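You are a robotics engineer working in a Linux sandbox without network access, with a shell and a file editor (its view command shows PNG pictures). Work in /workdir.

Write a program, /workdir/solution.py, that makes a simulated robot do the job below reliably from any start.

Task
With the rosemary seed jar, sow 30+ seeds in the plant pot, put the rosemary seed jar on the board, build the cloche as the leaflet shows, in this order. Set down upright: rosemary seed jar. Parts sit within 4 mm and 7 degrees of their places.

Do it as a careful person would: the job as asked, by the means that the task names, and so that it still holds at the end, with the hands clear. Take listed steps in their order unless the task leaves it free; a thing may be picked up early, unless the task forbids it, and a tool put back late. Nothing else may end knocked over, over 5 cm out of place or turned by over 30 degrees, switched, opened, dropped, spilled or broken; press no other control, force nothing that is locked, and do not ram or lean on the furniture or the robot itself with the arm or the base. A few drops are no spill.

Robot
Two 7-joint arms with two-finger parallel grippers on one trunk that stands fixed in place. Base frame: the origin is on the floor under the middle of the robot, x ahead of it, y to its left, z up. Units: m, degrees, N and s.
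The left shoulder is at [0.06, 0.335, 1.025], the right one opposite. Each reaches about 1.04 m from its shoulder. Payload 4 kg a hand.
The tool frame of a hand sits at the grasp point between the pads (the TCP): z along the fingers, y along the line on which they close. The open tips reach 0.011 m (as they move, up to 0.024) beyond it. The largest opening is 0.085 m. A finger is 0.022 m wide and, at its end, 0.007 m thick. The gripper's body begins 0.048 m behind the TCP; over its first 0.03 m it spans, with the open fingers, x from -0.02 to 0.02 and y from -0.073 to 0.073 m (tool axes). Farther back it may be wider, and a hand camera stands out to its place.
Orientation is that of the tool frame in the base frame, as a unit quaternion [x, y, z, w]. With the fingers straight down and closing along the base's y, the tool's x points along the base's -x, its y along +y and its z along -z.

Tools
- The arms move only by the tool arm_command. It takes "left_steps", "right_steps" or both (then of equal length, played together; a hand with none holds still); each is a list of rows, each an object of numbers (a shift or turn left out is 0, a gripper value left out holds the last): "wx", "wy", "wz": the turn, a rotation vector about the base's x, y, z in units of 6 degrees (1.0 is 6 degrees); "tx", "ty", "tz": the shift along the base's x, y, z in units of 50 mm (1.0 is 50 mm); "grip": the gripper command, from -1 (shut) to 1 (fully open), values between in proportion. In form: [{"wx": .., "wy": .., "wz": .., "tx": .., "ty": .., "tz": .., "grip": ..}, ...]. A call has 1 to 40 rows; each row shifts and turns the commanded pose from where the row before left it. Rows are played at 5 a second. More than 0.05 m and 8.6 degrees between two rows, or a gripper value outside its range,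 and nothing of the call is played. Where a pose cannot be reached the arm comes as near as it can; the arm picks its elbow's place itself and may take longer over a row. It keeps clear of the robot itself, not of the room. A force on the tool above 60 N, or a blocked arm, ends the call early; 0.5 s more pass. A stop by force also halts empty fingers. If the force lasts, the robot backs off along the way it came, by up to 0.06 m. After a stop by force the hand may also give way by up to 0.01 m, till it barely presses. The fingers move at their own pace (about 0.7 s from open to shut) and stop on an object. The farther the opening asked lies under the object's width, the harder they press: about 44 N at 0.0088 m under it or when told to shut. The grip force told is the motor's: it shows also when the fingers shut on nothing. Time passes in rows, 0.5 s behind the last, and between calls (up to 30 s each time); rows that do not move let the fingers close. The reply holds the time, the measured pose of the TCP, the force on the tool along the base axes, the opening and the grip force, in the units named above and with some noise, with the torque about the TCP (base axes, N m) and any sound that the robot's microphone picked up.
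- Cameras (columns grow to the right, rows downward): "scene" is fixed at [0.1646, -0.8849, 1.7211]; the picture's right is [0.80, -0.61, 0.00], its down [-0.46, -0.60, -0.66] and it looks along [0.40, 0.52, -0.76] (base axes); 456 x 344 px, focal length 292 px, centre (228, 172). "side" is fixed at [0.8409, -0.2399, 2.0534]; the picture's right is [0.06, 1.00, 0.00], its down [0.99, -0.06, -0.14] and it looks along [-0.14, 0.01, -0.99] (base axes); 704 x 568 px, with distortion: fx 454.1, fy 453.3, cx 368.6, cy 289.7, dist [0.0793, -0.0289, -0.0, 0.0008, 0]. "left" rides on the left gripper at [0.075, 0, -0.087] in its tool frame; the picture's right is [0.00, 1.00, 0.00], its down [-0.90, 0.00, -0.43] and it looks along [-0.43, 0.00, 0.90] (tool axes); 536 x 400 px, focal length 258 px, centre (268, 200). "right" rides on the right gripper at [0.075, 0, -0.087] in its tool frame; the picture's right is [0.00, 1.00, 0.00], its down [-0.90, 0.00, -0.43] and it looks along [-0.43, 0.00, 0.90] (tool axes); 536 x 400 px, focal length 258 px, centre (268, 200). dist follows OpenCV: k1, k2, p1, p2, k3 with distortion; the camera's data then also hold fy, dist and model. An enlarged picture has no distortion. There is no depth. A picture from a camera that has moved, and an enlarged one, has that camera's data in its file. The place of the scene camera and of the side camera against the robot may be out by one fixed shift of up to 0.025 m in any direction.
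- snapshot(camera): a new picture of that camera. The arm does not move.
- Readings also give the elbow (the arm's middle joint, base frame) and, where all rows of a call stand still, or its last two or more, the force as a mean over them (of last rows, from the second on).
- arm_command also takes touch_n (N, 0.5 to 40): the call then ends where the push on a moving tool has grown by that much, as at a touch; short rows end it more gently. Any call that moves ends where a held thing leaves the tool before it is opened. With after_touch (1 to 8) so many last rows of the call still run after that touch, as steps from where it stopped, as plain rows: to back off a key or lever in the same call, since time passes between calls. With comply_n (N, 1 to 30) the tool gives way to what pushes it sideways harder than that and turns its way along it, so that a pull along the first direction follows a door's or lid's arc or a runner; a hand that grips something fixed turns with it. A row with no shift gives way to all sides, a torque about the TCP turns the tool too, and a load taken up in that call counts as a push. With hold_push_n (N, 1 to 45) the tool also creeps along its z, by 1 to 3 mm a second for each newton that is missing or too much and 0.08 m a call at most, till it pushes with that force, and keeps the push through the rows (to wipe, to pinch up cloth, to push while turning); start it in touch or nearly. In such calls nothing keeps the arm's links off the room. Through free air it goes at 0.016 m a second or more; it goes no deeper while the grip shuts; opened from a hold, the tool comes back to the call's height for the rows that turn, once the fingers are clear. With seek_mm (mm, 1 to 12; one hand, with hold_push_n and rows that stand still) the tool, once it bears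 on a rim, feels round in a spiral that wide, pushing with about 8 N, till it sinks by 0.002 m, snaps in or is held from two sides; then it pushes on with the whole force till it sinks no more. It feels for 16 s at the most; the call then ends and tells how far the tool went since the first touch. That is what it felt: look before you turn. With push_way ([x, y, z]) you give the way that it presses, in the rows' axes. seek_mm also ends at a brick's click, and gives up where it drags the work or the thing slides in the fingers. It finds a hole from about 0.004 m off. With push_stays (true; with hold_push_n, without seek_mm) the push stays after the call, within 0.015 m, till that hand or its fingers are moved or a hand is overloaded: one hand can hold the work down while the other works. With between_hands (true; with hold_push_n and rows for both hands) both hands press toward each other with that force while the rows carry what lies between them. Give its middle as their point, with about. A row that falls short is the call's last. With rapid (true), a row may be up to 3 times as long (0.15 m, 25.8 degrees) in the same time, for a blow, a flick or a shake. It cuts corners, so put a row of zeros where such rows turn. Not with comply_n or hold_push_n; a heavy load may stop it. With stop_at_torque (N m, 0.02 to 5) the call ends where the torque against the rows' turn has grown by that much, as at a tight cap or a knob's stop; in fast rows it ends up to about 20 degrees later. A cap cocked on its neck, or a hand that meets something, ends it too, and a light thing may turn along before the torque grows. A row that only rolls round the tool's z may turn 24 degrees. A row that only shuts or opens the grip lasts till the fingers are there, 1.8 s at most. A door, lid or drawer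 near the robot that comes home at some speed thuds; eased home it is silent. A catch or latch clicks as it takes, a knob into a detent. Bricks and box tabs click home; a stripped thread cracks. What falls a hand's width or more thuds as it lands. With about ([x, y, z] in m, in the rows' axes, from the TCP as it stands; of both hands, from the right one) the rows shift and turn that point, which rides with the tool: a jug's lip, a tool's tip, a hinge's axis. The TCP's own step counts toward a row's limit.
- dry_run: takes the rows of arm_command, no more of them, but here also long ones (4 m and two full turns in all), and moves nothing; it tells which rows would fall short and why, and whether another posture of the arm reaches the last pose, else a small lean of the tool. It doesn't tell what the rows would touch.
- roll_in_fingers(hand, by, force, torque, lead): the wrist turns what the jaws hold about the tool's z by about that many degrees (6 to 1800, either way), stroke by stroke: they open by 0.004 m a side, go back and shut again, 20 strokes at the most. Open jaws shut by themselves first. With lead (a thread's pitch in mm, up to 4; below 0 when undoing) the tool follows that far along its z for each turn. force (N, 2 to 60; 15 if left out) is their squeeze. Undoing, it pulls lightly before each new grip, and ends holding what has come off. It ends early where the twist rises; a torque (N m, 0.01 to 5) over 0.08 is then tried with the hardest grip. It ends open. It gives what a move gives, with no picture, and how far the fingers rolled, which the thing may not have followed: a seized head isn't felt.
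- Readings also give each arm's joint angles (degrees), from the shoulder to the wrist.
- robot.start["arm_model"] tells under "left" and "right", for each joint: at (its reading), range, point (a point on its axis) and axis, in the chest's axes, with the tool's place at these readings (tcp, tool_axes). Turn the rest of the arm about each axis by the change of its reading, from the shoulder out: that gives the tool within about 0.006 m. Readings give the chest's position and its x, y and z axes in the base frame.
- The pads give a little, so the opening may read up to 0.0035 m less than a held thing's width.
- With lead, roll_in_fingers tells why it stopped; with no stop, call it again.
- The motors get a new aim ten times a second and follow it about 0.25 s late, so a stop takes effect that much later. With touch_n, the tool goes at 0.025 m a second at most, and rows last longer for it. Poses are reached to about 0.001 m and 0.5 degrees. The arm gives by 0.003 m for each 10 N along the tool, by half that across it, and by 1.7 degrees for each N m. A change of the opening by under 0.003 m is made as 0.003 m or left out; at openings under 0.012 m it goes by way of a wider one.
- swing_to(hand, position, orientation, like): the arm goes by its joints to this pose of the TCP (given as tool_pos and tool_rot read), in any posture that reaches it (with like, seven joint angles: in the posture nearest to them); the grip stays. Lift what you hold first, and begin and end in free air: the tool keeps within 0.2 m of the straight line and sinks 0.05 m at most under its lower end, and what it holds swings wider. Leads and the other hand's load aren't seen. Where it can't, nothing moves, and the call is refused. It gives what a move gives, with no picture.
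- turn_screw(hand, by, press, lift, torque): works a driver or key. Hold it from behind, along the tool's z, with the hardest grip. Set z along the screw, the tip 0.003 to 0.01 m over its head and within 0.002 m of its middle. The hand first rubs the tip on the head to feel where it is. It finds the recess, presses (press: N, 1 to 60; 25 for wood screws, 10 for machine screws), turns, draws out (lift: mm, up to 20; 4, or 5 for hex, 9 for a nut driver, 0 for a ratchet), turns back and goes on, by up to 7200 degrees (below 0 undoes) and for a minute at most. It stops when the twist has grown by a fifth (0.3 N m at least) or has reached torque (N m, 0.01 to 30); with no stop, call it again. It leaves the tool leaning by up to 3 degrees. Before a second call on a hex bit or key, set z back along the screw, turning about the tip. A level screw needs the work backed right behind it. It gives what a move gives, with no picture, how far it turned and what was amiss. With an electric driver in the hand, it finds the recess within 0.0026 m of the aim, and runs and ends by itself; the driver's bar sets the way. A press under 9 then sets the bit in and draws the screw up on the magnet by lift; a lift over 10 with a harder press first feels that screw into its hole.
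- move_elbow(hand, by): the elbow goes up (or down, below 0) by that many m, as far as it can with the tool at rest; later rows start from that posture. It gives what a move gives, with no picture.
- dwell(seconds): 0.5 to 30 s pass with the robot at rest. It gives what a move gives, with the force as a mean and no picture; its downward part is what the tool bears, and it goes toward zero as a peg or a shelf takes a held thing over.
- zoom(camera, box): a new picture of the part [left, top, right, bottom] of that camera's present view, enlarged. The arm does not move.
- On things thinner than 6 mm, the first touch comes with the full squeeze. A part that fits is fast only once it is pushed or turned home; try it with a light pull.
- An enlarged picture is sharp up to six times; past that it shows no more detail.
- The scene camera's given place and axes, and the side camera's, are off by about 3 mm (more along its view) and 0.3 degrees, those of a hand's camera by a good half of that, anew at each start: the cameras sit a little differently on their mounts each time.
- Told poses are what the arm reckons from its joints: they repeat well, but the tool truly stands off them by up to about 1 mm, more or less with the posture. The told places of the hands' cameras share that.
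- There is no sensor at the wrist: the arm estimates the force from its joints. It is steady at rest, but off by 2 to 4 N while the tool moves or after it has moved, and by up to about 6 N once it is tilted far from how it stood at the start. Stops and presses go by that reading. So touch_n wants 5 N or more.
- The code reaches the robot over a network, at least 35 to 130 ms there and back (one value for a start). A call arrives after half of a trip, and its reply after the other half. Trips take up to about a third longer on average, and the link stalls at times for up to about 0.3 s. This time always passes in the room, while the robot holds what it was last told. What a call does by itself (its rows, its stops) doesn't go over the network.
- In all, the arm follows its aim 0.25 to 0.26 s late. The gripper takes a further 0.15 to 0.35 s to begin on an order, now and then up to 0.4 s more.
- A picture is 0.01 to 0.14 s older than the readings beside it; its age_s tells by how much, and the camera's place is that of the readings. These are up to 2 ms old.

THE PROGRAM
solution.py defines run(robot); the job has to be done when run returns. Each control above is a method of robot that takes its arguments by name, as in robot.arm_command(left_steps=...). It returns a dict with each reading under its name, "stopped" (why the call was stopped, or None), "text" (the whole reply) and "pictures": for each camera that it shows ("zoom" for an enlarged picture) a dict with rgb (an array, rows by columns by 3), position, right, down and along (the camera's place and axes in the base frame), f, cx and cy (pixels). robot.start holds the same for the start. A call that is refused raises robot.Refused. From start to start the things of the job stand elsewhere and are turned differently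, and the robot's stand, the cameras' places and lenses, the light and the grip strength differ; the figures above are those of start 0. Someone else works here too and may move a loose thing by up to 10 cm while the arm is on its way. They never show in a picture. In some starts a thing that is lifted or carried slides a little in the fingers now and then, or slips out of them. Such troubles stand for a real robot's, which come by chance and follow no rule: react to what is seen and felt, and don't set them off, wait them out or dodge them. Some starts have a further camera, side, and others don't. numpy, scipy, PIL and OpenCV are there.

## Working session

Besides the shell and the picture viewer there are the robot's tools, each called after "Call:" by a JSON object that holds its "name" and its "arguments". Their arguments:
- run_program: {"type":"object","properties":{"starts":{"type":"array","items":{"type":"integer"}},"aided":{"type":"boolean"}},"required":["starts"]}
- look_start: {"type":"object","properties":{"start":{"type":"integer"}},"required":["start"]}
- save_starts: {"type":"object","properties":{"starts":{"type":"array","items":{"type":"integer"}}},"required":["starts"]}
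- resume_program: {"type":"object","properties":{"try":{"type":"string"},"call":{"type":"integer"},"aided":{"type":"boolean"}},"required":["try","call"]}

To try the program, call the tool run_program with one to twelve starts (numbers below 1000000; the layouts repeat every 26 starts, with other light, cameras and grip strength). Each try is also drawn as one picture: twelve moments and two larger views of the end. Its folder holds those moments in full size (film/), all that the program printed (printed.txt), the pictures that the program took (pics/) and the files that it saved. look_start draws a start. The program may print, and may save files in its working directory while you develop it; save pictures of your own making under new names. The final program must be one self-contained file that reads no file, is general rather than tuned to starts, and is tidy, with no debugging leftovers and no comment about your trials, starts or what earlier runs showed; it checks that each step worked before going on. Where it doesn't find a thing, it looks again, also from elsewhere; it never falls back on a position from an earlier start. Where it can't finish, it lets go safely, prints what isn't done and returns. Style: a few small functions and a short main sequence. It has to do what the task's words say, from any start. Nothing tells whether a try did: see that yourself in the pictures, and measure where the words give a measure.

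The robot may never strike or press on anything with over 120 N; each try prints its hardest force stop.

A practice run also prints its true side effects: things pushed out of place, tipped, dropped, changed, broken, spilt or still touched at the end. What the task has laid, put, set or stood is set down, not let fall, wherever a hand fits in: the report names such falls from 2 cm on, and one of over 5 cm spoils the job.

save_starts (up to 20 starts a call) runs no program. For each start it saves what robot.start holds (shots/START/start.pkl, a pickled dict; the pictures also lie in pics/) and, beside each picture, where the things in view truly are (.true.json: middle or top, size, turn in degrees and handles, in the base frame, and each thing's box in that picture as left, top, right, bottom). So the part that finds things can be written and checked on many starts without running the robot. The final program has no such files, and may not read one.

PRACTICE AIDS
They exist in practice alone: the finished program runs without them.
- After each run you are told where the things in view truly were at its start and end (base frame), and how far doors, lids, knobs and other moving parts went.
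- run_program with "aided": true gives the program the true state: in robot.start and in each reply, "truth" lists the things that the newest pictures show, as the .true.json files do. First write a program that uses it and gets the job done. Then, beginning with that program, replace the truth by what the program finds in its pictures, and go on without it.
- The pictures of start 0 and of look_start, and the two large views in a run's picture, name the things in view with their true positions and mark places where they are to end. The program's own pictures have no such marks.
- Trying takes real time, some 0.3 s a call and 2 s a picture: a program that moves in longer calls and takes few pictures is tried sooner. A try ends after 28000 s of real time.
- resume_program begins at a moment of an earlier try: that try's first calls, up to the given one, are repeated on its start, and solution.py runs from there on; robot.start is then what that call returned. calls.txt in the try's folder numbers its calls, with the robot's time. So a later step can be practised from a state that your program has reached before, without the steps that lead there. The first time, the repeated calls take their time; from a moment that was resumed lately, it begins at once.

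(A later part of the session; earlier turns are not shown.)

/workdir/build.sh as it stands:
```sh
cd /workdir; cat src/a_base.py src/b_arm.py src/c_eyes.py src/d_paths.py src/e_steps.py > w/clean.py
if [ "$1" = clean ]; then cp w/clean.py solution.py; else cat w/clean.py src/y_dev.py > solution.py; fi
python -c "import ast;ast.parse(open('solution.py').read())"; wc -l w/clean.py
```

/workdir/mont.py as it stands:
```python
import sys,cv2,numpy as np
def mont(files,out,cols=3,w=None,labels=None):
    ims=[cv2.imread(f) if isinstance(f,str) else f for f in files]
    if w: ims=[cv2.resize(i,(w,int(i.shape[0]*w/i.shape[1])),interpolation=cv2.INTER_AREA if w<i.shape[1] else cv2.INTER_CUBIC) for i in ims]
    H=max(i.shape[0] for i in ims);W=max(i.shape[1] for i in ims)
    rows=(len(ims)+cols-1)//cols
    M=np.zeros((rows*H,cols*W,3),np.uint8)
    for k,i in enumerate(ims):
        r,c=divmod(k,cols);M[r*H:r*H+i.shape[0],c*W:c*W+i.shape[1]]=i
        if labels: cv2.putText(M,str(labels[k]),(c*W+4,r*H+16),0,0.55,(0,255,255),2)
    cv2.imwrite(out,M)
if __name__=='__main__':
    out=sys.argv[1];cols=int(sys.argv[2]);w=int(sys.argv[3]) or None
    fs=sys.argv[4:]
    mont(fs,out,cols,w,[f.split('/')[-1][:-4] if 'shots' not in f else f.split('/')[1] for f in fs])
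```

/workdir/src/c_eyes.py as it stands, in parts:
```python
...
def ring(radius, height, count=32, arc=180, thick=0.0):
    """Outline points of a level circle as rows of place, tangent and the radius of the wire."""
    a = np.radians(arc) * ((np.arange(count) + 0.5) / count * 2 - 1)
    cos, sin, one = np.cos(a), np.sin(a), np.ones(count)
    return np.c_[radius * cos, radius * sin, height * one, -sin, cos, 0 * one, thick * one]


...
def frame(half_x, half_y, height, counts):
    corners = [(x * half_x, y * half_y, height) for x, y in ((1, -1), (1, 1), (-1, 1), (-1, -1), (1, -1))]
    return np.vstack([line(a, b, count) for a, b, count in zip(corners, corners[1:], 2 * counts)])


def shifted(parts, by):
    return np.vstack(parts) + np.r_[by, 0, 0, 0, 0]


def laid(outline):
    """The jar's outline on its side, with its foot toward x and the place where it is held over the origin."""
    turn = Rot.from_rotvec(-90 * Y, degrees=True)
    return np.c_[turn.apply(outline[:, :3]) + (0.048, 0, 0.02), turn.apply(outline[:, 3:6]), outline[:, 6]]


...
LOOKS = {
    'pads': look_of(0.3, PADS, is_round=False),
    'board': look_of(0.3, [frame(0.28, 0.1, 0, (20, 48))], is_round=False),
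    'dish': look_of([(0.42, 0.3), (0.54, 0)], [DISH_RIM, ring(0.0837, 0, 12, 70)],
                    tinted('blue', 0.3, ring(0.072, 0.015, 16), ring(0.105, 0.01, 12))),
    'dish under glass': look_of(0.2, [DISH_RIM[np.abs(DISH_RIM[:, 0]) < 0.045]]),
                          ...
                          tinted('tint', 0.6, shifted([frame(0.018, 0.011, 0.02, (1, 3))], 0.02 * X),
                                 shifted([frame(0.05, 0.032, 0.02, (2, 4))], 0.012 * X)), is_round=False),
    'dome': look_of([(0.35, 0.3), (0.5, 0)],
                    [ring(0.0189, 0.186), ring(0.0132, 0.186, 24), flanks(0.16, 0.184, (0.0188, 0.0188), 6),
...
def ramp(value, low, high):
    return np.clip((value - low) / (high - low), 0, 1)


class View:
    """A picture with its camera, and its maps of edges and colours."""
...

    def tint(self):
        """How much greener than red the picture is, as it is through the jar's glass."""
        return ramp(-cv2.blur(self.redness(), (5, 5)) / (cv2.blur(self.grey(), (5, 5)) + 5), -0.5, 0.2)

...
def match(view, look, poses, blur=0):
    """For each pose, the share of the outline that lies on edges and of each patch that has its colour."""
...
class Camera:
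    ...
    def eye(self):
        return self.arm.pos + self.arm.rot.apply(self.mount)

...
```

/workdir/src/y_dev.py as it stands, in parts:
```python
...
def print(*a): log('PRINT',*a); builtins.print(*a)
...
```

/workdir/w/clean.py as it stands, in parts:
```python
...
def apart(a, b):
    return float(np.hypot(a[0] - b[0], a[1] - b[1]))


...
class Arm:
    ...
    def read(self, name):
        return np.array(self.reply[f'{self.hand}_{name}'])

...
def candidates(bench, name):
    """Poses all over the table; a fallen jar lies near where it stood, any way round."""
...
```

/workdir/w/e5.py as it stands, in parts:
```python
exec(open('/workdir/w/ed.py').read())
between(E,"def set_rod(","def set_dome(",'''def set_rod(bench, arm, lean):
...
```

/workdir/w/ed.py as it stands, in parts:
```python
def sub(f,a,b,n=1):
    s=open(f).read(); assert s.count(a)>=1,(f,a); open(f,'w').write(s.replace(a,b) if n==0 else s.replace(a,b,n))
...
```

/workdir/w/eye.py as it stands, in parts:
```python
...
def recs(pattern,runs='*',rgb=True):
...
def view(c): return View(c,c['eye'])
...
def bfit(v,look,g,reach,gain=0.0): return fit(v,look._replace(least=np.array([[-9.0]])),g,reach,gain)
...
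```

```bash
cd /workdir; cat src/e*.py
```

```text
# ---------------------------------------------------------------- finding the things

LOOKOUTS = [(0.45, 0.0), (0.60, 0.0), (0.36, 0.0), (0.50, 0.22), (0.50, -0.22)]
FIRST_HEIGHTS = {'thermometer': BOARD + HOLDER_FLOOR, 'jar': MAT, 'pot': MAT}

# How far from its guess a thing is looked for: level, in height (from near only) and in yaw.
REACHES = {'board': (0.1, 0, 10), 'holder': (0.016, 0.004, 8), 'dish': (0.012, 0, 0), 'thermometer': (0.016, 0, 0),
           'stake': (0.008, 0, 4), 'fallen jar': (0.012, 0.006, 12)}


def locate(bench, arm, name, guess=None, look=None, leeway=1.0):
    """Looks for a thing near a guess, or near where it was last seen, and notes where it is.

    The thermometer may lean, and then its top counts. A pot that has been held may still be a little oval.
    """
    guess = bench.at[name] if guess is None else guess
    level, up, yaw = leeway * np.array(REACHES.get(name, (0.012, 0.005, 0)))
    near = np.linalg.norm(guess - arm.camera.eye) < 0.36
    tilt, squash = 7 * (name == 'thermometer'), 0.03 * (name == 'pot' and name in bench.yaw)
    pose = arm.camera.measure(look or name, guess, ways(level, up * near, yaw, tilt, ROD_LENGTH, squash),
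                              bench.yaw.get(name, 0), squash=squash)
    if pose is None:
        return False
    bench.at[name] = pose[:3] + ROD_LENGTH * at_height(turns(pose).apply(Z), 0)
    if yaw:
        bench.yaw[name] = pose[5]
    if name == 'holder':
        bench.at['stake'] = pose[:3] - ROD_OFFSET * heading(pose[5] + 90) + HOLDER_FLOOR * Z
        bench.at['thermometer'][2] = bench.at['stake'][2]
    return True


def candidates(bench, name):
    """Poses all over the table; a fallen jar lies near where it stood, any way round."""
    height = bench.at[name][2] if name in bench.at else FIRST_HEIGHTS.get(name, BOARD)
    ranges = np.arange(0.42, 1.12, 0.004), np.arange(-0.55, 0.65, 0.004), [height], [0]
    if name == 'fallen jar':
        (x, y, height), span = bench.at['jar'], np.arange(-0.18, 0.18, 0.004)
        ranges = x + span, y + span, [height], range(0, 360, 12)
    return np.array([(x, y, z, 0, 0, yaw, 0) for x, y, z, yaw in itertools.product(*ranges)])


def search(bench, arm, view, name):
    """Tries the likeliest places of a wide picture in enlarged ones; the dome's neck must not pass for the jar."""
    look, grid = LOOKS[name], candidates(bench, name)
    scores = np.concatenate([match(view, look, part, 2) for part in np.array_split(grid, 20)]) @ look.weights
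    for _ in range(4):
        best = grid[np.argmax(scores)]
        if name == 'fallen jar':
            bench.yaw[name] = best[5]
        if locate(bench, arm, name, best[:3], 'jar from afar' if name == 'jar' else name, 1.7 if name == 'dish' else 1):
            return True
        scores[np.linalg.norm(grid[:, :3] - best[:3], axis=1) < 0.03] = -np.inf
    return False


def find_dish(bench, arm, view):
    """Its sockets confirm it and tell how it is turned; once they may be hidden, they count only if it has moved."""
    before = bench.at.get('dish')
    if not search(bench, arm, view, 'dish'):
        return False
    seen = bench.at.pop('dish')
    if before is not None:
        bench.at['dish'] = before
        if apart(before, seen) < 0.008:
            return True
    pose = arm.camera.measure('sockets', seen, ways(0.004, 0, 180))
    if pose is not None:
        bench.at['dish'], bench.yaw['dish'] = seen, pose[5]
    return pose is not None


def find(bench, arm, view, name):
    """The dish leads to the board, and the thermometer to the holder with the stake."""
    if name == 'dish':
        return find_dish(bench, arm, view)
    if name == 'board':
        if 'dish' not in bench.yaw:
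            return False
        bench.yaw.setdefault('board', bench.yaw['dish'])
        return locate(bench, arm, 'board', bench.at['dish'])
    if name == 'stake':
        if 'board' not in bench.yaw or not search(bench, arm, view, 'thermometer'):
            return False
        across = heading(bench.yaw.setdefault('holder', bench.yaw['board']) + 90)
        return locate(bench, arm, 'holder', bench.at['thermometer'] - ROD_OFFSET * across - HOLDER_FLOOR * Z)
    return search(bench, arm, view, name)


def lookouts(bench, places):
    """Brings an arm to one place above the table after another."""
    for x, y in places:
        with suppress(Setback):
            yield begin(bench, [pose_plan(bench, (x, y, 1.28), attitude(0, 36, 180))])[0]


def survey(bench, names, optional=(), first=0):
    """Finds things, from as many lookouts as it takes."""
    missing = [*optional, *names]
    for arm in lookouts(bench, LOOKOUTS[first:] + LOOKOUTS[:first]):
        view = arm.camera.whole()
        missing = [name for name in missing if not find(bench, arm, view, name)]
        if not missing:
            break
    if set(missing) & set(names):
        raise Trouble('not found: ' + ', '.join(missing))


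def sight_dish(bench):
    """A close look at the dish before the pot hides it."""
    near, rot = bench.at['dish'] + (-0.1, 0, 0.16), attitude(0, 36, 180)
    arm, path = begin(bench, [[Leg([[(at_height(near, HIGH), rot), (near, rot)]], bench.cylinders(), 0.085)]])
    if arm.move(*path[1]) or not locate(bench, arm, 'dish'):
        raise Setback('the dish is not where it was')


def count_seeds(bench, arm):
    """The number of seeds that show on the soil, by the area of their colour."""
    if not locate(bench, arm, 'pot'):
        return 0
    view, _ = arm.camera.close_up(LOOKS['pot'], np.r_[bench.at['pot'], 0, 0, 0, 0][None])
    pitch = 0.0003
    grid = np.array(list(itertools.product(np.arange(-0.04, 0.04, pitch), repeat=2)))
    soil = bench.at['pot'] + np.insert(grid[np.linalg.norm(grid, axis=1) < 0.038], 2, 0.078, axis=1)
    redness, grey = (view.sample(layer, view.local(soil)) for layer in ('redness', 'grey'))
    return (redness - np.median(redness) > 10 + 0.3 * np.median(grey)).sum() * pitch ** 2 / SEED_AREA


# ---------------------------------------------------------------- taking and carrying

PLAY = {'jar': ways(0.007, 0.010, tilt=10, pivot=0.06), 'pot': ways(0.007, 0.010, tilt=8, pivot=0.082),
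        'stake': ways(0.001, 0, tilt=7, pivot=0.114), 'thermometer': ways(0.001, 0.008, tilt=10, pivot=0.114),
        'dome': ways(0.005, 0.008, tilt=7, pivot=0.18), 'plug': ways(0.006, 0.007)}


def inspect(arm):
    """Measures how the held thing lies in the fingers; the deeper the tapered pot hangs, the more oval it is."""
    name = arm.load.name
    squash = np.interp(arm.pos[2] - arm.foot[2], (0.040, 0.054), (0.058, 0.095)) * (name == 'pot')
    for leeway in (1, 2) if arm.read('width') > GRIPS[name].empty else ():
        pose = arm.camera.measure('held ' + name, arm.foot, leeway * PLAY[name], bearing(arm.rot.apply(Y)),
                                  arm.rot.apply(arm.load.axis), squash, gain=0.15 * (name in RODS))
        if pose is not None:
            return arm.hold(name, pose[:3], turns(pose).apply(Z))
    raise Setback(f'the {name} has slipped')


def carry(arm, poses, **speed):
    """Moves with a load; where the robot stops for a slip, goes on only if the load is still there."""
    for pose in poses:
        for _ in range(4):
            stopped = arm.move(*pose, **speed)
            if not stopped:
                break
            arm.wait(0.7)
            inspect(arm)
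        if stopped:
            raise Setback(stopped)


def pose_for(arm, foot, rot=None, axis=Z):
    """The pose of the TCP, turned as little as can be from rot, that has the load's foot and axis as given."""
    rot = arm.aim[1] if rot is None else rot
    rot = Rot.align_vectors([axis], [rot.apply(arm.load.axis)])[0] * rot
    return foot - rot.apply(arm.load.foot), rot


def lift(arm, height):
    if height > arm.foot[2] + 0.002:
        carry(arm, [pose_for(arm, at_height(arm.foot, height))], step=0.015, turn=3)


def close_in(bench, arm, name, path):
    """Goes to the grasp in short moves, and looks before each that the thing is still there."""
    grip, rot = GRIPS[name], path[0][1]
    landmark, look = ('holder', 'holder from near') if name == 'stake' else (name, name)
    arm.grip(grip.opening)
    if grip.roll and not locate(bench, arm, landmark):
        raise Setback(f'the {name} is not where it was')
    for share in (1, 0.65, 0.3, 0):
        stopped = arm.move(tcp_for(name, bench.at[name], rot) - share * grip.standoff * rot.apply(Z), rot,
                           step=0.03 if share == 1 else 0.012)
        if stopped or not locate(bench, arm, landmark, look=look, leeway=1 if share == 1 else 0.3):
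            arm.shift((share - 1) * grip.standoff * rot.apply(Z), step=0.012)
            bench.blind.append((bench.at[name], bearing(rot.apply(Z))))
            raise Setback(stopped or f'the {name} is not where it was')
    arm.move(tcp_for(name, bench.at[name], rot), step=0.004)


def fetch(bench, name):
    """Takes a thing and lifts it; gives the arm and the lean of its hand."""
    arm, path = begin(bench, plans_for(bench, name))
    close_in(bench, arm, name, path)
    arm.grip(GRIPS[name].squeeze)
    arm.wait(0.8)
    arm.hold(name, bench.at[name], Z)
    arm.taken_as = path[0][1]
    carry(arm, [(arm.aim[0] + (0.04 if name in RODS else 0.018) * Z, arm.aim[1])], step=0.008)
    inspect(arm)
    bench.at[name] = at_height(arm.foot, bench.at[name][2])
    lift(arm, bench.height_over(name, arm.foot, bench.seat(name)))
    return arm, np.degrees(np.arccos(-path[0][1].apply(Z)[2]))


def cross_over(bench, arm, foot, rot, axis=Z):
    """Carries the load upright to a place, high enough for all that stands between."""
    height = max(foot[2], arm.foot[2], bench.height_over(arm.load.name, arm.foot, foot))
    lift(arm, height)
    carry(arm, [pose_for(arm, at_height(foot, height), rot, axis), pose_for(arm, foot, rot, axis)], step=0.018, turn=3)
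    inspect(arm)


def bring_over(bench, arm, lean, aside=0.0, axis=Z):
    """Carries the load to above its seat; gives the seat."""
    name = arm.load.name
    _, _, path = best_way(arm, [place_leg(bench, name, lean)], swing=False)
    above, seat = (pos - tcp_for(name, 0 * Z, rot) for pos, rot in path[:2])
    cross_over(bench, arm, above + aside, path[0][1], axis)
    return seat


def line_up(arm, foot, axis=Z):
    """Sets the load's foot and axis, and takes up what the arm falls short."""
    carry(arm, [pose_for(arm, foot, axis=axis)], step=0.008, turn=2)
    for _ in range(3):
        if apart(arm.foot, foot) > 0.0003:
            arm.shift(foot - arm.foot, step=0.008)
    if apart(arm.foot, foot) > 0.002:
        raise Setback('the arm falls short')


def lower(arm, height, step=0.002, touch=6):
    """Straight down till the load's foot is at that height; tells whether it met something before."""
    return bool(arm.shift((height - arm.foot[2]) * Z, step=step, touch_n=touch))


def release(bench, arm):
    """Opens and draws away; beside the tapered pot the hand first sinks back to where there is room."""
    name, foot, grip = arm.load.name, arm.foot, GRIPS[arm.load.name]
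    arm.grip(grip.opening)
    arm.load, bench.at[name], bench.yaw[name] = None, foot, bearing(arm.rot.apply(Y))
    if name == 'pot':
        arm.move(at_height(arm.pos, foot[2] + grip.height - 0.003), step=0.004)
    arm.shift(arm.rot.apply(-0.08 * Z) if grip.roll else 0.04 * Z, step=0.012)


def insert(arm, hole, mouth, yaw, axis=Z):
    """Sights a hole, lowers the held rod into it and gives its place; a miss tells the height of the rod's tip."""
    name = arm.load.name
    for _ in range(5):
        inspect(arm)
        seen = arm.camera.measure(hole, mouth, ways(0.005, 0, 3 * (name == 'stake')), yaw)
        if seen is None:
            raise Setback(f'the {hole} is not where it was')
        line_up(arm, seen[:3] + 0.02 * Z, axis)
        if not lower(arm, mouth[2] - 0.015) or arm.foot[2] < mouth[2] - 0.008:
            return seen[:3]
        arm.hold(name, at_height(arm.foot, mouth[2]), arm.rot.apply(arm.load.axis))
        arm.shift(0.022 * Z, step=0.004)
    raise Setback(f'the {name} does not go into the {hole}')


def put_back(bench, arm, home):
    """The load may have slid unseen, so it goes back high and comes down by touch."""
    name = arm.load.name
    height = max(arm.foot[2], bench.height_over(name, arm.foot, home)) + 0.02
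    way = [pose_for(arm, at_height(arm.foot, height)), pose_for(arm, at_height(home, height), arm.taken_as),
           pose_for(arm, home + 0.047 * Z, arm.taken_as)]
    for pose in way:
        for _ in range(3):
            if not arm.move(*pose, step=0.015, turn=3):
                break
    if name in RODS:
        with suppress(Setback):
            insert(arm, name + ' hole', home + (HOLDER_TOP - HOLDER_FLOOR) * Z, bench.yaw['holder'])
    if lower(arm, home[2] - 0.003, step=0.003) and name == 'pot':
        arm.hold(name, at_height(arm.foot, home[2]), Z)


def let_go(bench):
    """Puts what a hand may still hold back where it was taken, and lifts the hands."""
    for arm in bench.arms:
        if arm.load:
            name = arm.load.name
            home = bench.at[name]
            if arm.read('width') > GRIPS[name].empty:
                put_back(bench, arm, home)
            release(bench, arm)
            bench.at[name] = home
        rise(arm)


# ---------------------------------------------------------------- the steps

def pour(bench, arm, lean):
    """Empties the jar over the pot's middle, after a last look at the pot with the jar on its side."""
    _, _, path = best_way(arm, [pour_leg(bench), place_leg(bench, 'jar', lean)], swing=False)
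    cross_over(bench, arm, at_height(bench.at['pot'], JAR_ALOFT), path[0][1])
    carry(arm, path[1:6])
    planned = bench.at['pot']
    if not locate(bench, arm, 'pot'):
        carry(arm, path[4::-1])
        raise Setback('the pot is not where it was')
    path = [(pos + bench.at['pot'] - planned, rot) for pos, rot in path]
    carry(arm, path[6:9])
    carry(arm, path[9:12], turn=3)
    arm.wait(1.0)
    carry(arm, path[12:], turn=8)
    inspect(arm)


def stand_up(bench):
    """Stands the fallen jar up again."""
    name, home = 'fallen jar', bench.at['jar']
    to_foot = heading(bench.yaw[name])
    arm, path = begin(bench, ([righting_leg(bench, lean)] for lean in GRIPS[name].leans))
    close_in(bench, arm, name, path)
    arm.grip(GRIPS[name].squeeze)
    arm.wait(0.8)
    arm.hold('jar', bench.at.pop(name) + GRIPS[name].height * Z + GRIPS['jar'].height * to_foot, -to_foot)
    arm.taken_as = path[-1][1]
    carry(arm, path[2:-3], step=0.015)
    inspect(arm)
    line_up(arm, home + 0.012 * Z)
    settle(arm, home[2])
    release(bench, arm)


def watch(bench, arm, name):
    """Asks the parked hand's camera whether a thing that the load hides has been moved."""
    seen = bench.other(arm).camera.measure(name, bench.at[name], ways(0.11))
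    if seen is not None and apart(seen, bench.at[name]) > 0.01:
        raise Setback(f'the {name} was moved')


def settle(arm, height, step=0.002):
    """Sets the load down, and sees that it stands upright and as low as its seat."""
    lower(arm, height - 0.005, step)
    inspect(arm)
    if arm.foot[2] > height + 0.005 or arm.rot.apply(arm.load.axis)[2] < np.cos(np.radians(5)):
        raise Setback(f'the {arm.load.name} caught on something')


def set_jar(bench, arm, lean):
    pour(bench, arm, lean)
    spot = bring_over(bench, arm, lean)
    line_up(arm, spot + 0.012 * Z)
    inspect(arm)
    line_up(arm, spot + 0.008 * Z)
    settle(arm, spot[2])
    release(bench, arm)


def set_pot(bench, arm, lean):
    seat = bring_over(bench, arm, lean)
    line_up(arm, seat + 0.018 * Z)
    watch(bench, arm, 'dish')
    inspect(arm)
    line_up(arm, seat + 0.014 * Z)
    settle(arm, seat[2], step=0.0015)
    release(bench, arm)


def set_rod(bench, arm, lean):
    """The rod passes the pot's rim a little to the outside, and drops the last bit as the fingers cannot follow.

    Seen from so near, the two sockets also tell best where the dish is.
    """
    name = arm.load.name
    out = bench.outward(name)
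    tilt = 0.04 * out * (name == 'thermometer')
    mouth = bring_over(bench, arm, lean, 0.004 * out, Z + tilt) + (SOCKET_TOP - DISH_FLOOR) * Z
    line_up(arm, mouth + 0.022 * Z + 0.003 * out, Z + tilt)
    socket = insert(arm, name + ' socket', mouth, bench.yaw['dish'], Z + tilt)
    bench.at['dish'] = bench.at['dish'] + (socket - mouth) / (1 + RODS.index(name))
    release(bench, arm)


def set_dome(bench, arm, lean):
    """The dome passes the rods' tops midway between them, as they may lean, and is centred below them.

    Little of the dish shows through the glass, so that look counts by half; after a touch the dome is tried aside.
    """
    out, known = bench.outward('thermometer'), bench.at['dish']
    aside = out * (0.0025 + out @ ((bench.at['stake'] + bench.at['thermometer']) / 2 - known))
    bring_over(bench, arm, lean)
    if not locate(bench, arm, 'dish', look='dish under glass', leeway=0.25):
        raise Setback('the dish is not where it was')
    bench.at['dish'] = (known + bench.at['dish']) / 2
    seat = bench.seat('dome')
    for nudge in (0 * X, X, -X, Y, -Y):
        line_up(arm, seat + aside + 0.0015 * nudge + 0.128 * Z)
        if not lower(arm, seat[2] + 0.03, step=0.005):
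            line_up(arm, seat + 0.0025 * nudge + 0.024 * Z)
            lower(arm, seat[2] - 0.006, step=0.003)
            if arm.foot[2] < seat[2] + 0.004:
                return release(bench, arm)
        arm.shift((seat[2] + 0.13 - arm.foot[2]) * Z, step=0.01)
        inspect(arm)
    raise Setback('the dome does not go down')


def press(arm, top):
    """Pushes down on a place with the shut fingertips."""
    arm.grip(0)
    arm.move(top + 0.014 * Z - arm.aim[1].apply(FINGERTIP), step=0.012)
    arm.shift(-0.034 * Z, step=0.002, touch_n=38)
    arm.shift(0.06 * Z, step=0.012)
    arm.grip(0.085)


def set_plug(bench, arm, lean):
    """The plug is started in its hole from the grip, and then pushed home."""
    bring_over(bench, arm, lean)
    for _ in range(3):
        if not locate(bench, arm, 'dome', look='held dome'):
            raise Setback('the dome is not where it was')
        seat = bench.seat('plug')
        line_up(arm, seat + 0.016 * Z)
        lower(arm, seat[2] - 0.006, touch=14)
        inspect(arm)
        if arm.foot[2] < seat[2] + 0.009:
            release(bench, arm)
            return press(arm, seat + 0.025 * Z)
        arm.shift(0.025 * Z, step=0.004)
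        inspect(arm)
    raise Setback('the plug does not go in')


SETTERS = {'jar': set_jar, 'pot': set_pot, 'stake': set_rod, 'thermometer': set_rod, 'dome': set_dome, 'plug': set_plug}


def sits(bench, arm, name):
    """Whether the thing is seen standing in its place."""
    seat = at_height(bench.at[name], bench.at['board'][2]) if name == 'jar' else bench.seat(name)
    if not locate(bench, arm, name, seat):
        return False
    return apart(bench.at[name], seat) < (0.014 if name in RODS else 0.006) and abs(bench.at[name][2] - seat[2]) < 0.004


def find_again(bench, name, attempt):
    """Looks for a thing and for what it goes to; a jar that isn't seen standing may have fallen over."""
    bench.at.pop('fallen jar', None)
    try:
        survey(bench, [name], optional=['pot' if name == 'jar' else SEATS[name][0]], first=attempt)
    except Trouble:
        if name != 'jar':
            raise
        survey(bench, ['fallen jar'])


def put(bench, name):
    """Takes a thing to its place; after a setback, looks around and starts over."""
    for attempt in range(4):
        try:
            if 'fallen jar' in bench.at:
                stand_up(bench)
            if name == 'pot':
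                sight_dish(bench)
            arm, lean = fetch(bench, name)
            SETTERS[name](bench, arm, lean)
            if sits(bench, arm, name) or any(sits(bench, arm, name) for arm in lookouts(bench, LOOKOUTS[:2])):
                return
            print(f'The {name} does not sit in its place.')
        except Setback as setback:
            print(f'Setback: {setback}.')
            let_go(bench)
        find_again(bench, name, attempt)
    raise Trouble(f'the {name} could not be put in its place')


def sow(bench):
    for _ in range(2):
        put(bench, 'jar')
        if any(count_seeds(bench, arm) >= SEEDS_WANTED for arm in lookouts(bench, LOOKOUTS[1::-1])):
            return
    raise Trouble('too few seeds show in the pot')


def run(robot):
    bench = Bench(robot)
    to_do = list(SETTERS)
    try:
        survey(bench, ['dish', 'board', 'stake', 'dome', 'plug', 'jar', 'pot'])
        while to_do:
            if to_do[0] == 'jar':
                sow(bench)
            else:
                put(bench, to_do[0])
            to_do.pop(0)
        print('Done: the seeds are sown, the jar is on the board and the cloche is built.')
    except (Trouble, robot.Refused) as trouble:
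        print(f'Stopped: {trouble}. Not done: {", ".join(to_do)}.')
    let_go(bench)
```

```bash
cd /workdir; cat src/y_dev.py; cat w/x_topple.py; cat w/t36.py; cat w/sum.sh; cat w/eye.py
```

```text
# ======================= development hooks
import pickle, time, builtins, traceback
NAMES={'rosemary seed jar':'jar','plant pot':'pot','cloche dish':'dish','plant stake':'stake','stem thermometer':'thermometer','clear dome':'dome','vent plug':'plug','stake holder':'holder','cloche leaflet':'leaflet','cloche board':'board'}
D=dict(n=0,T={},last={},t=0,pic=None,score=0,calls=0,bench=None,rel=None)
def log(*a):
    with open('log.txt','a') as f: builtins.print(f"{D['t']:5.0f} c{D['calls']}",*a,file=f)
def print(*a): log('PRINT',*a); builtins.print(*a)
def mm(v): return '['+' '.join('%.1f'%(1000*x) for x in v)+']'
class Spy:
    def __init__(s,r): s.r=r; s.start=r.start; s.Refused=r.Refused
    def __getattr__(s,k):
        def call(**a):
            D['calls']+=1
            try: r=getattr(s.r,k)(**a)
            except s.r.Refused as e: log('REFUSED',k,e); raise
            D['t']=r.get('t',D['t'])
            if k=='zoom':
                D['pic']=r['pictures']['zoom']; D['T']={NAMES[t['name']]:t for t in r.get('truth') or [] if t['name'] in NAMES and 'centre' in t}
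                held=[a.load.name for a in D['bench'].arms if a.load] if D['bench'] else []
                for t in r.get('truth') or []:
                    if 'centre' not in t: continue
                    n=NAMES.get(t['name'],t['name']); o=D['last'].get(n)
                    if n not in held and o and np.linalg.norm(np.subtract(t['centre'],o['centre']))>0.0025: log('MOVED',n,mm(np.subtract(t['centre'],o['centre'])),'yaw',t['yaw']-o['yaw'],'tilt',t['tilt'])
                    D['last'][n]=None if n in held else t
            elif r['stopped'] or 'out of reach' in r['text'] or any(w in r['text'] for w in ('sound','heard','thud','click')):
                h='left' if 'left_steps' in a or a.get('hand')=='left' else 'right'
                extra=[l[:90] for l in r['text'].split('\n') if not l.startswith(('head pan','t:','left_','right_','chest','left joints','right joints','truth','stopped'))]
                log('stop:',str(r['stopped'])[:60],'F',r[h+'_wrist_force'],'w',r[h+'_width'],extra)
            return r
        return call
_fit=fit
def fit(view,look,pose,reach,gain=0.0):
    p=_fit(view,look._replace(least=np.array([[-9.0]])),pose,reach,gain); s=match(view,look,p[None])[0]
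    D['fit']=(p,s@look.weights,s,pose); return p if (np.r_[s[:2],-np.diff(s[1:3])][:look.least.shape[1]]>=look.least).all(1).any() else None
def truth_for(name,pose):
    T=D['T']; ax=turns(pose).apply(Z); base=name.replace('held ','').replace(' under glass','').replace(' from near','').replace(' from afar','')
    if name.endswith('socket') and 'dish' in T:
        d=T['dish']; return pose[:3]-np.r_[d['centre'][:2],d['foot_top_z'][0]+SOCKET_TOP]-SOCKET_RADIUS*heading(d['yaw'])*(1 if name[0]=='t' else -1),d
    if name=='sockets': base='dish'
    if name=='board' and 'board' not in T: base='dish'
    if base not in T: return None,None
    t=T[base]; h=(t['foot_top_z'][1]-t['foot_top_z'][0])/2
    return np.r_[(pose[:3]+h*ax-t['centre'])[:2],pose[2]-t['foot_top_z'][name=='board' and base=='board']],t
_measure=Camera.measure
def measure(self,name,foot,reach,yaw=0.0,axis=Z,squash=0.0,gain=0.0):
    D['fit']=None; r=_measure(self,name,foot,reach,yaw,axis,squash,gain); arm=self.arm
    if D['fit'] is None: log('  see',name,'out of view'); return r
    p,s,o,guess=D['fit']; e,t=truth_for(name,p); D['n']+=1; tag='%03d_%s'%(D['n'],name.replace(' ','-'))
    held=bool(arm.load and arm.load.name==name.replace('held ',''))
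    cv2.imwrite(tag+'.png',D['pic']['rgb'][:,:,::-1])
    pickle.dump(dict({k:v for k,v in D['pic'].items() if k!='rgb'},name=name,eye=self.eye,guess=guess,reach=reach,pose=p,score=s,outline=o[0],shares=o,truth=D['T'],err=e,held=held,tcp=arm.pos,quat=arm.rot.as_quat(),ok=r is not None,ctx=D.get('ctx'),load=arm.load and arm.load.name),open(tag+'.pkl','wb'))
    x=''
    if e is not None:
        x='err '+mm(e)
        if not LOOKS[name].round and 'pot' not in name: x+=' dyaw %.1f'%((p[5]-t['yaw']+90)%180-90)
        if name=='pot' and p[6]: x+=' squash %.3f'%p[6]
        if name=='thermometer': x+=' tilt %.1f/%s'%(np.hypot(*p[3:5]),t['tilt'])
        if held: x+=' tilt %.1f/%s'%(np.hypot(*p[3:5]),t['tilt'])
    log('  see' if r is not None else '  NOT',tag,' '.join('%.2f'%x for x in o[:2]),'d',mm(p[:3]-guess[:3]),x,'w %.1f f %.1f'%(1000*arm.read('width'),arm.read('finger_force')) if held else '')
    return r
Camera.measure=measure
_whole=Camera.whole
def whole(self):
    v=_whole(self); D['n']+=1; tag='%03d_whole'%D['n']; cv2.imwrite(tag+'.png',v.rgb[:,:,::-1].astype(np.uint8))
    pickle.dump(dict(name='whole',eye=v.eye,f=v.f,cx=v.centre[0]+0.5,cy=v.centre[1]+0.5,right=v.axes[0],down=v.axes[1],along=v.axes[2],truth=D['T']),open(tag+'.pkl','wb')); return v
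Camera.whole=whole
def traced(f,show=None):
    def g(*a,**k):
        old=D.get('ctx'); D['ctx']=f.__name__
        try: r=f(*a,**k)
        finally: D['ctx']=old
        if show: log(f.__name__,show(r,*a))
        return r
    return g
_send=Arm.send
def send(self,rows,**o):
    a=self.aim; r=_send(self,rows,**o)
    if not r and self.aim is not a: log('REBASE',mm(self.pos-a[0]),'%.1f'%np.degrees((self.rot*a[1].inv()).magnitude()),np.degrees(self.joints).round().tolist())
    return r
Arm.send=send
def desc(r):
    e=r.as_euler('ZYZ',degrees=True); return f'y{e[0]:.0f} l{180-e[1]:.0f}'
_best=best_way
def best_way(arm,legs,swing):
    r=_best(arm,legs,swing); D.setdefault('costs',[]).append(arm.hand[0]+'%.0f'%r[0]); return r
begin=traced(begin,lambda r,*a:(r[0].hand,desc(r[1][0][1]),D.pop('costs')))
bring_over=traced(bring_over,lambda r,b,arm,*a:(desc(arm.rot),D.pop('costs')))
lower=traced(lower,lambda r,arm,h,*a:(r,'foot %.4f aim %.4f'%(arm.foot[2],h),arm.read('wrist_force').tolist()))
count_seeds=traced(count_seeds,lambda r,*a:'%.0f'%r)
sits=traced(sits,lambda r,b,arm,n:(n,bool(r)))
search,close_in,inspect=traced(search),traced(close_in),traced(inspect)
watch=traced(watch)
_Bench=Bench
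def Bench(robot):
    D['bench']=_Bench(robot); return D['bench']
_run=run
def run(robot):
    try: _run(Spy(robot))
    except Exception: print('EXC',traceback.format_exc()[-900:])
    L=D['last']
    if L.get('dish'):
        d=L['dish']; c=np.array(d['centre'])
        for n,u in(('pot',0),('stake',-1),('thermometer',1),('dome',0),('plug',0)):
            if L.get(n): log('END',n,mm((L[n]['centre']-c-u*SOCKET_RADIUS*heading(d['yaw']))[:2]),'z %.0f'%(1000*(L[n]['foot_top_z'][0]-d['foot_top_z'][0]-SEATS[n][1]-DISH_FLOOR*(n=='plug'))),'tilt',L[n]['tilt'])

def _run(robot):
    bench=Bench(robot); rng=np.random.default_rng(int(1e4*abs(robot.start['left_tool_pos'][0]))); way=int(rng.integers(3))
    survey(bench,['dish','board','stake','dome','plug','jar','pot'])
    for k in range(2):
        arm,path=begin(bench,plans_for(bench,'jar')); close_in(bench,arm,'jar',path); arm.grip(0.034); arm.wait(0.8)
        arm.shift(0.02*Z,step=0.008); way=(way+1)%3; r=arm.aim[1]
        r=[r*Rot.from_rotvec(45*Z,degrees=True),r*Rot.from_rotvec(-45*Z,degrees=True),Rot.from_rotvec(r.apply(Y)*40,degrees=True)*r][way]
        if way==2 and r.apply(Z)[2]>arm.aim[1].apply(Z)[2]: r=Rot.from_rotvec(-r.apply(Y)*80,degrees=True)*r
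        arm.move(arm.aim[0]-0.012*Z,r,step=0.008,turn=4); arm.grip(0.085); arm.shift(arm.rot.apply(-0.09*Z),step=0.03); let_go(bench)
        log('TOPPLED',way)
        for attempt in range(2):
            try:
                find_again(bench,'jar',attempt)
                if 'fallen jar' in bench.at: log('FOUND',bench.at['fallen jar'].round(3),bench.yaw['fallen jar'].round(),D['T'].get('jar')); stand_up(bench); log('STOOD',D['T'].get('jar'))
                else: log('STANDING',bench.at['jar'],D['T'].get('jar'))
                break
            except Setback as s: print('Setback',s); let_go(bench)
            except Trouble as s: print('Trouble',s); return
        survey(bench,['jar'])
exec(open('/workdir/w/eye.py').read())
from multiprocessing import Pool
look=LOOKS['fallen jar']; home={'103':(.733,.283),'104':(.697,.279),'106':(.68,.309),'109':(.684,.292),'111':(.605,.307),'114':(.641,.372),'107':(.65,.39)}
cs=[c for r in('053*','047_start107') for c in recs('whole',r,False) if c['truth'].get('jar',{}).get('tilt',0)>60]
seen=set(); cs=[c for c in cs if (k:=(c['tag'][:8],tuple(c['eye'].round(1)),tuple(c['truth']['jar']['centre']))) not in seen and not seen.add(k)]
def job(i):
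    c=cs[i]; c['rgb']=cv2.imread('/workdir/runs/'+c['tag'].replace('_s','_start',1)+'.png')[:,:,::-1]; v=view(c)
    class b: at={'jar':np.r_[home[c['tag'][5:8]],0.8]}
    grid=candidates(b,'fallen jar'); S=np.concatenate([match(v,look,p,2) for p in np.array_split(grid,20)]); out=[]
    for w in (0.3,0.6,1.0,1.5,None):
        s=S@[1,w,-w] if w else S[:,0]+1.5*np.minimum(S[:,1]-S[:,2],0.15)
        for k in range(9):
            g=grid[np.argmax(s)]
            if apart(g,c['truth']['jar']['centre'])<0.016: break
            s[np.linalg.norm(grid[:,:3]-g[:3],axis=1)<0.03]=-9
        out.append(k)
    return out
with Pool(2) as P: R=np.array(P.map(job,range(len(cs))))
for s in home: print(s,[tuple(map(int,r)) for c,r in zip(cs,R) if c['tag'][5:8]==s])
print((R<4).mean(0),(R==0).mean(0))
T=[];F=[]
for c in recs('fallen-jar','05[1-3]*'):
    if c['ctx']!='search' or 'jar' not in c['truth'] and False: continue
    m=match(view(c),look,c['pose'][None])[0]; t=c['truth'].get('jar')
    (T if t and apart(c['pose'],t['centre'])<0.015 else F).append((m[0],m[1]-m[2]))
T,F=np.array(T),np.array(F); print('true min',T.min(0),len(T),'false accepted',F[(F[:,0]>0.32)&(F[:,1]>0.06)],len(F))
for d in /workdir/runs/$1_start*; do echo "== ${d##*_} seeds $(grep count_seeds $d/log.txt | awk '{print $4}' | tr '\n' ' ') $(grep END $d/log.txt | sed 's/.*END //; s/tilt /t/; s/thermometer/th/; s/z -\?0 //; s/\.0//g' | tr '\n' ';' | cut -c1-230)"; done
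import sys,time,glob,pickle; sys.path[:0]=['/workdir/w','/workdir']
exec(open('/workdir/w/clean.py').read())
from mont import mont
np.set_printoptions(linewidth=200,suppress=True,precision=2)
def recs(pattern,runs='*',rgb=True):
    out=[]
    for f in sorted(glob.glob(f'/workdir/runs/{runs}/[0-9][0-9][0-9]_{pattern}.pkl')):
        c=pickle.load(open(f,'rb'))
        if 'eye' not in c: continue
        c['tag']=f.split('runs/')[-1][:-4].replace('start','s')
        if rgb: c['rgb']=cv2.imread(f[:-4]+'.png')[:,:,::-1]
        out.append(c)
    return out
def view(c): return View(c,c['eye'])
def foot(c,n):
    t=c['truth'][n]; return np.r_[t['centre'][:2],t['foot_top_z'][0],0,0,t['yaw']]
def px(view,look,pose): return view.pixels(outline_at(view,look,*placing(view,look,np.array([np.r_[pose,0][:7]],float)))[0])[0]
def over(view,look,pose,size=400,margin=1.15,gamma=0.7,label=None):
    u=px(view,look,pose); H,W=view.rgb.shape[:2]; v=np.clip(u,0,[W,H]); m=(v.min(0)+v.max(0))/2; r=max(12,(v.max(0)-v.min(0)).max()/2*margin); k=size/(2*r)
    M=np.array([[k,0,size/2-k*m[0]],[0,k,size/2-k*m[1]]])
    im=cv2.warpAffine((255*(view.rgb[:,:,::-1]/255)**gamma).astype(np.uint8),M,(size,size),flags=cv2.INTER_CUBIC)
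    for p in (u-m)*k+size/2: cv2.circle(im,(int(p[0]*4),int(p[1]*4)),5,(255,0,255),-1,cv2.LINE_AA,2)
    if label: cv2.putText(im,label,(3,14),0,0.45,(0,255,255),1)
    return im
def sc(v,look,q):
    return float(match(v,look,np.array([q],float))[0,0])
def bfit(v,look,g,reach,gain=0.0): return fit(v,look._replace(least=np.array([[-9.0]])),g,reach,gain)
def tune(make,p0,items,reach,rounds=3,span=0.0015):
    p=np.array(p0,float)
    for r in range(rounds):
        if reach is not None:
            for it in items: it[1]=bfit(it[0],make(*p),it[2] if len(it)>2 else it[1],reach)
        for k in range(len(p)):
            ds=np.linspace(-span,span,31)
            s=[np.mean([sc(it[0],make(*(p+d*np.eye(len(p))[k])),it[1]) for it in items]) for d in ds]
            p[k]+=ds[np.argmax(s)]
        print((p*1000).round(2),round(max(s),3))
    return p
```

```bash
cd /workdir; nproc; cat > w/t37.py <<'EOF'
exec(open('/workdir/w/eye.py').read())
from multiprocessing import Pool
def wire(self):
    grey=self.grey(); return ramp(grey/(cv2.morphologyEx(grey,cv2.MORPH_CLOSE,np.ones((31,31)))+1),0.6,0.3)
View.wire=wire
L=LOOKS['fallen jar']
look=L._replace(patches=L.patches+[('wire',laid(ring(0.0152,0.070,8,90))[:,:3]),('green',laid(ring(0.0152,0.070,8,90))[:,:3]),('dark',laid(ring(0.0152,0.070,8,90))[:,:3])])
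home={'103':(.733,.283),'104':(.697,.279),'106':(.68,.309),'109':(.684,.292),'111':(.605,.307),'114':(.641,.372),'107':(.65,.39)}
cs=[c for r in('053*','047_start107') for c in recs('whole',r,False) if c['truth'].get('jar',{}).get('tilt',0)>60]
seen=set(); cs=[c for c in cs if (k:=(c['tag'][:8],tuple(c['eye'].round(1)),tuple(c['truth']['jar']['centre']))) not in seen and not seen.add(k)]
W=[(1,.6,-.6,0,0),(1,.6,-.6,.4,0),(1,.3,-.3,.4,0),(1,.6,-.6,.8,0),(1,.6,-.6,0,.4),(1,.6,-.6,.3,.3),(1,0,0,.4,0)]
def job(i):
    c=cs[i]; c['rgb']=cv2.imread('/workdir/runs/'+c['tag'].replace('_s','_start',1)+'.png')[:,:,::-1]; v=view(c)
    class b: at={'jar':np.r_[home[c['tag'][5:8]],0.8]}
    grid=candidates(b,'fallen jar'); S=np.concatenate([match(v,look,p,2) for p in np.array_split(grid,20)]); out=[]
    for w in W:
        s=S[:,:5]@w
        for k in range(13):
            g=grid[np.argmax(s)]
            if apart(g,c['truth']['jar']['centre'])<0.016: break
            s[np.linalg.norm(grid[:,:3]-g[:3],axis=1)<0.03]=-9
        out.append(k)
    return out
with Pool(2) as P: R=np.array(P.map(job,range(len(cs))))
for s in home: print(s,[tuple(map(int,r)) for c,r in zip(cs,R) if c['tag'][5:8]==s])
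print((R<4).mean(0),(R<8).mean(0),(R==0).mean(0))
print([c['tag'] for c in cs])
EOF
sh build.sh; time python w/t37.py
```

```text
2
1236 w/clean.py
103 [(1, 2, 1, 1, 3, 2, 1), (12, 1, 1, 2, 12, 2, 2), (12, 1, 1, 1, 8, 3, 1), (6, 3, 6, 12, 4, 3, 12), (1, 0, 0, 0, 3, 2, 1)]
104 [(1, 1, 2, 2, 1, 1, 4), (2, 1, 1, 0, 2, 1, 3), (1, 3, 3, 12, 1, 3, 6), (7, 4, 6, 9, 7, 4, 11), (4, 0, 0, 0, 4, 0, 0), (12, 2, 2, 2, 12, 2, 5), (2, 1, 1, 1, 2, 1, 3), (6, 3, 4, 4, 6, 3, 6), (1, 0, 0, 0, 1, 0, 2), (3, 0, 0, 0, 3, 0, 1)]
106 [(12, 3, 4, 3, 12, 5, 10), (12, 4, 3, 5, 12, 6, 4), (12, 2, 8, 11, 12, 5, 9), (12, 11, 12, 12, 12, 10, 12), (12, 8, 11, 5, 12, 12, 12)]
109 [(12, 12, 1, 0, 12, 1, 0), (5, 0, 1, 0, 5, 0, 2), (12, 1, 1, 12, 12, 1, 2), (12, 1, 1, 12, 3, 1, 3), (5, 0, 0, 0, 5, 0, 0)]
111 [(2, 0, 0, 0, 2, 0, 2), (2, 0, 0, 0, 2, 0, 0), (12, 0, 0, 0, 0, 0, 1), (12, 5, 9, 12, 11, 4, 12), (12, 12, 12, 12, 12, 12, 12)]
114 [(4, 4, 6, 5, 4, 4, 12), (12, 0, 1, 2, 12, 0, 5), (3, 3, 4, 9, 3, 2, 10), (5, 6, 11, 12, 5, 4, 12), (9, 2, 5, 0, 9, 5, 12)]
107 [(0, 1, 0, 3, 0, 1, 2), (8, 0, 0, 2, 8, 0, 2), (1, 1, 1, 3, 1, 1, 2), (3, 2, 5, 7, 3, 1, 10), (12, 12, 12, 12, 12, 12, 12)]
[0.35 0.75 0.62 0.57 0.4  0.7  0.5 ] [0.55 0.88 0.82 0.7  0.6  0.9  0.65] [0.03 0.28 0.25 0.3  0.05 0.25 0.1 ]
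['053_s103/016_whole', '053_s103/022_whole', '053_s103/027_whole', '053_s103/032_whole', '053_s103/037_whole', '053_s104/016_whole', '053_s104/022_whole', '053_s104/027_whole', '053_s104/032_whole', '053_s104/037_whole', '053_s104/059_whole', '053_s104/065_whole', '053_s104/070_whole', '053_s104/075_whole', '053_s104/080_whole', '053_s106/016_whole', '053_s106/022_whole', '053_s106/027_whole', '053_s106/032_whole', '053_s106/037_whole', '053_s109/027_whole', '053_s109/033_whole', '053_s109/038_whole', '053_s109/043_whole', '053_s109/048_whole', '053_s111/016_whole', '053_s111/022_whole', '053_s111/027_whole', '053_s111/032_whole', '053_s111/037_whole', '053_s114/016_whole', '053_s114/022_whole', '053_s114/027_whole', '053_s114/032_whole', '053_s114/037_whole', '047_s107/018_whole', '047_s107/024_whole', '047_s107/029_whole', '047_s107/034_whole', '047_s107/039_whole']
real	0m53.291s
user	1m39.085s
sys	0m4.754s
```

```bash
cd /workdir; cat w/ed.py; python - <<'EOF'
exec(open('/workdir/w/ed.py').read())
sub(C,"""                                 shifted([frame(0.05, 0.032, 0.02, (2, 4))], 0.012 * X)), is_round=False),""",
"""                                 shifted([frame(0.05, 0.032, 0.02, (2, 4))], 0.012 * X))
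                          + [('wire', 0.4, laid(ring(0.0152, 0.070, 8, 90)))], is_round=False),""")
sub(C,'''    def tint(self):''','''    def wire(self):
        """Where the picture has thin dark lines."""
        return ramp(self.grey() / (cv2.morphologyEx(self.grey(), cv2.MORPH_CLOSE, np.ones((31, 31))) + 1), 0.6, 0.3)

    def tint(self):''')
EOF
sh build.sh; cat > w/t38.py <<'EOF'
exec(open('/workdir/w/eye.py').read())
from multiprocessing import Pool
look=LOOKS['fallen jar']
cs=[c for c in recs('fallen-jar',sys.argv[1],False)]
def job(i):
    c=cs[i]; c['rgb']=cv2.imread('/workdir/runs/'+c['tag'].replace('_s','_start',1)+'.png')[:,:,::-1]; v=view(c)
    p=bfit(v,look,c['guess'],c['reach']); m=match(v,look,p[None])[0]; t=c['truth'].get('jar')
    return c['tag'],c['ctx'],bool(t and apart(p,t['centre'])<0.015),m[0],m[1]-m[2],m[3],p[:2], bool(t)
with Pool(2) as P: R=P.map(job,range(len(cs)))
for r in sorted(R,key=lambda r:(r[2],r[1],r[3])):
    if r[2] or r[3]>0.3 and r[4]>0.04: print(r[0],r[1],r[2],'%.2f %.2f %.2f'%r[3:6],r[6],r[7])
print(len(R))
EOF
time python w/t38.py '05[1-3]*'
```

```text
def sub(f,a,b,n=1):
    s=open(f).read(); assert s.count(a)>=1,(f,a); open(f,'w').write(s.replace(a,b) if n==0 else s.replace(a,b,n))
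def between(f,a,b,new):
    s=open(f).read(); i=s.index(a); j=s.index(b,i) if b else len(s); open(f,'w').write(s[:i]+new+s[j:])
A,B,C,Dd,E,Yd=['/workdir/src/'+x for x in 'a_base.py b_arm.py c_eyes.py d_paths.py e_steps.py y_dev.py'.split()]
1241 w/clean.py
053_s114/079_fallen-jar close_in False 0.34 0.07 0.75 [0.65 0.25] True
053_s114/047_fallen-jar close_in False 0.35 0.07 0.75 [0.65 0.24] True
053_s111/046_fallen-jar search False 0.30 0.07 0.16 [0.46 0.2 ] True
051_s107/012_fallen-jar search False 0.30 0.24 0.50 [0.75 0.36] True
051_s107/128_fallen-jar search False 0.30 0.26 0.50 [0.76 0.36] True
053_s111/094_fallen-jar search False 0.31 0.15 0.09 [0.63 0.17] True
053_s111/050_fallen-jar search False 0.32 0.17 0.32 [0.57 0.27] True
053_s109/060_fallen-jar search False 0.32 0.20 0.03 [0.55 0.29] True
053_s106/049_fallen-jar search False 0.33 0.21 0.03 [0.55 0.3 ] True
053_s111/049_fallen-jar search False 0.34 0.19 0.08 [0.54 0.29] True
053_s111/110_fallen-jar search False 0.34 0.16 0.00 [0.76 0.28] True
053_s111/111_fallen-jar search False 0.35 0.18 0.00 [0.76 0.25] True
053_s111/091_fallen-jar search False 0.35 0.12 0.23 [0.77 0.49] True
053_s114/076_fallen-jar search False 0.44 0.06 0.14 [0.83 0.55] True
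053_s114/044_fallen-jar search False 0.45 0.07 0.11 [0.83 0.55] True
053_s109/067_fallen-jar close_in True 0.37 0.20 0.95 [0.7  0.27] True
053_s109/107_fallen-jar close_in True 0.40 0.19 0.90 [0.71 0.27] True
053_s109/109_fallen-jar close_in True 0.41 0.17 0.74 [0.71 0.27] True
053_s109/066_fallen-jar close_in True 0.41 0.18 0.91 [0.71 0.27] True
053_s109/108_fallen-jar close_in True 0.42 0.18 0.76 [0.71 0.27] True
053_s104/048_fallen-jar close_in True 0.43 0.23 1.00 [0.66 0.26] True
053_s103/045_fallen-jar close_in True 0.46 0.15 0.81 [0.65 0.31] True
053_s104/047_fallen-jar close_in True 0.47 0.28 1.00 [0.66 0.26] True
053_s103/074_fallen-jar close_in True 0.47 0.16 0.78 [0.65 0.31] True
053_s104/049_fallen-jar close_in True 0.48 0.14 0.97 [0.66 0.26] True
053_s106/093_fallen-jar close_in True 0.49 0.15 0.71 [0.72 0.31] True
053_s104/046_fallen-jar close_in True 0.51 0.29 0.97 [0.66 0.26] True
052_s107/016_fallen-jar close_in True 0.51 0.21 1.00 [0.69 0.44] True
053_s106/054_fallen-jar close_in True 0.51 0.14 0.82 [0.72 0.31] True
053_s104/089_fallen-jar close_in True 0.52 0.32 1.00 [0.73 0.31] True
053_s104/088_fallen-jar close_in True 0.53 0.32 1.00 [0.73 0.31] True
053_s104/090_fallen-jar close_in True 0.53 0.30 1.00 [0.73 0.31] True
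052_s107/015_fallen-jar close_in True 0.53 0.27 1.00 [0.69 0.44] True
052_s107/013_fallen-jar close_in True 0.54 0.27 1.00 [0.69 0.44] True
052_s107/014_fallen-jar close_in True 0.55 0.26 1.00 [0.69 0.44] True
053_s104/091_fallen-jar close_in True 0.55 0.25 1.00 [0.73 0.31] True
053_s106/091_fallen-jar close_in True 0.57 0.30 0.96 [0.72 0.31] True
053_s106/090_fallen-jar close_in True 0.59 0.31 0.99 [0.72 0.31] True
053_s106/053_fallen-jar close_in True 0.59 0.24 0.94 [0.72 0.31] True
053_s106/092_fallen-jar close_in True 0.60 0.25 0.94 [0.72 0.31] True
053_s106/051_fallen-jar close_in True 0.60 0.30 0.96 [0.72 0.31] True
053_s106/052_fallen-jar close_in True 0.60 0.29 0.92 [0.72 0.31] True
053_s111/053_fallen-jar search True 0.44 0.26 0.80 [0.58 0.41] True
053_s111/098_fallen-jar search True 0.44 0.26 0.70 [0.58 0.41] True
053_s109/065_fallen-jar search True 0.46 0.12 0.95 [0.71 0.27] True
053_s109/106_fallen-jar search True 0.46 0.11 0.92 [0.71 0.27] True
053_s111/043_fallen-jar search True 0.48 0.22 0.68 [0.58 0.41] True
053_s111/093_fallen-jar search True 0.48 0.21 0.70 [0.58 0.41] True
053_s104/087_fallen-jar search True 0.49 0.18 0.97 [0.73 0.31] True
053_s111/088_fallen-jar search True 0.49 0.22 0.64 [0.58 0.41] True
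053_s111/048_fallen-jar search True 0.52 0.21 0.68 [0.58 0.41] True
051_s107/042_fallen-jar search True 0.55 0.16 1.00 [0.69 0.45] True
051_s107/100_fallen-jar search True 0.55 0.15 1.00 [0.69 0.45] True
051_s107/071_fallen-jar search True 0.55 0.16 0.99 [0.69 0.45] True
053_s106/050_fallen-jar search True 0.56 0.12 0.86 [0.72 0.31] True
052_s107/012_fallen-jar search True 0.57 0.16 1.00 [0.69 0.45] True
051_s107/129_fallen-jar search True 0.57 0.16 1.00 [0.69 0.45] True
053_s106/089_fallen-jar search True 0.57 0.11 0.84 [0.72 0.31] True
053_s104/045_fallen-jar search True 0.58 0.27 0.99 [0.66 0.25] True
051_s107/013_fallen-jar search True 0.58 0.16 1.00 [0.69 0.45] True
053_s103/044_fallen-jar search True 0.59 0.17 0.99 [0.65 0.31] True
053_s103/073_fallen-jar search True 0.59 0.18 0.97 [0.65 0.31] True
125
real	0m24.060s
user	0m44.990s
sys	0m1.742s
```

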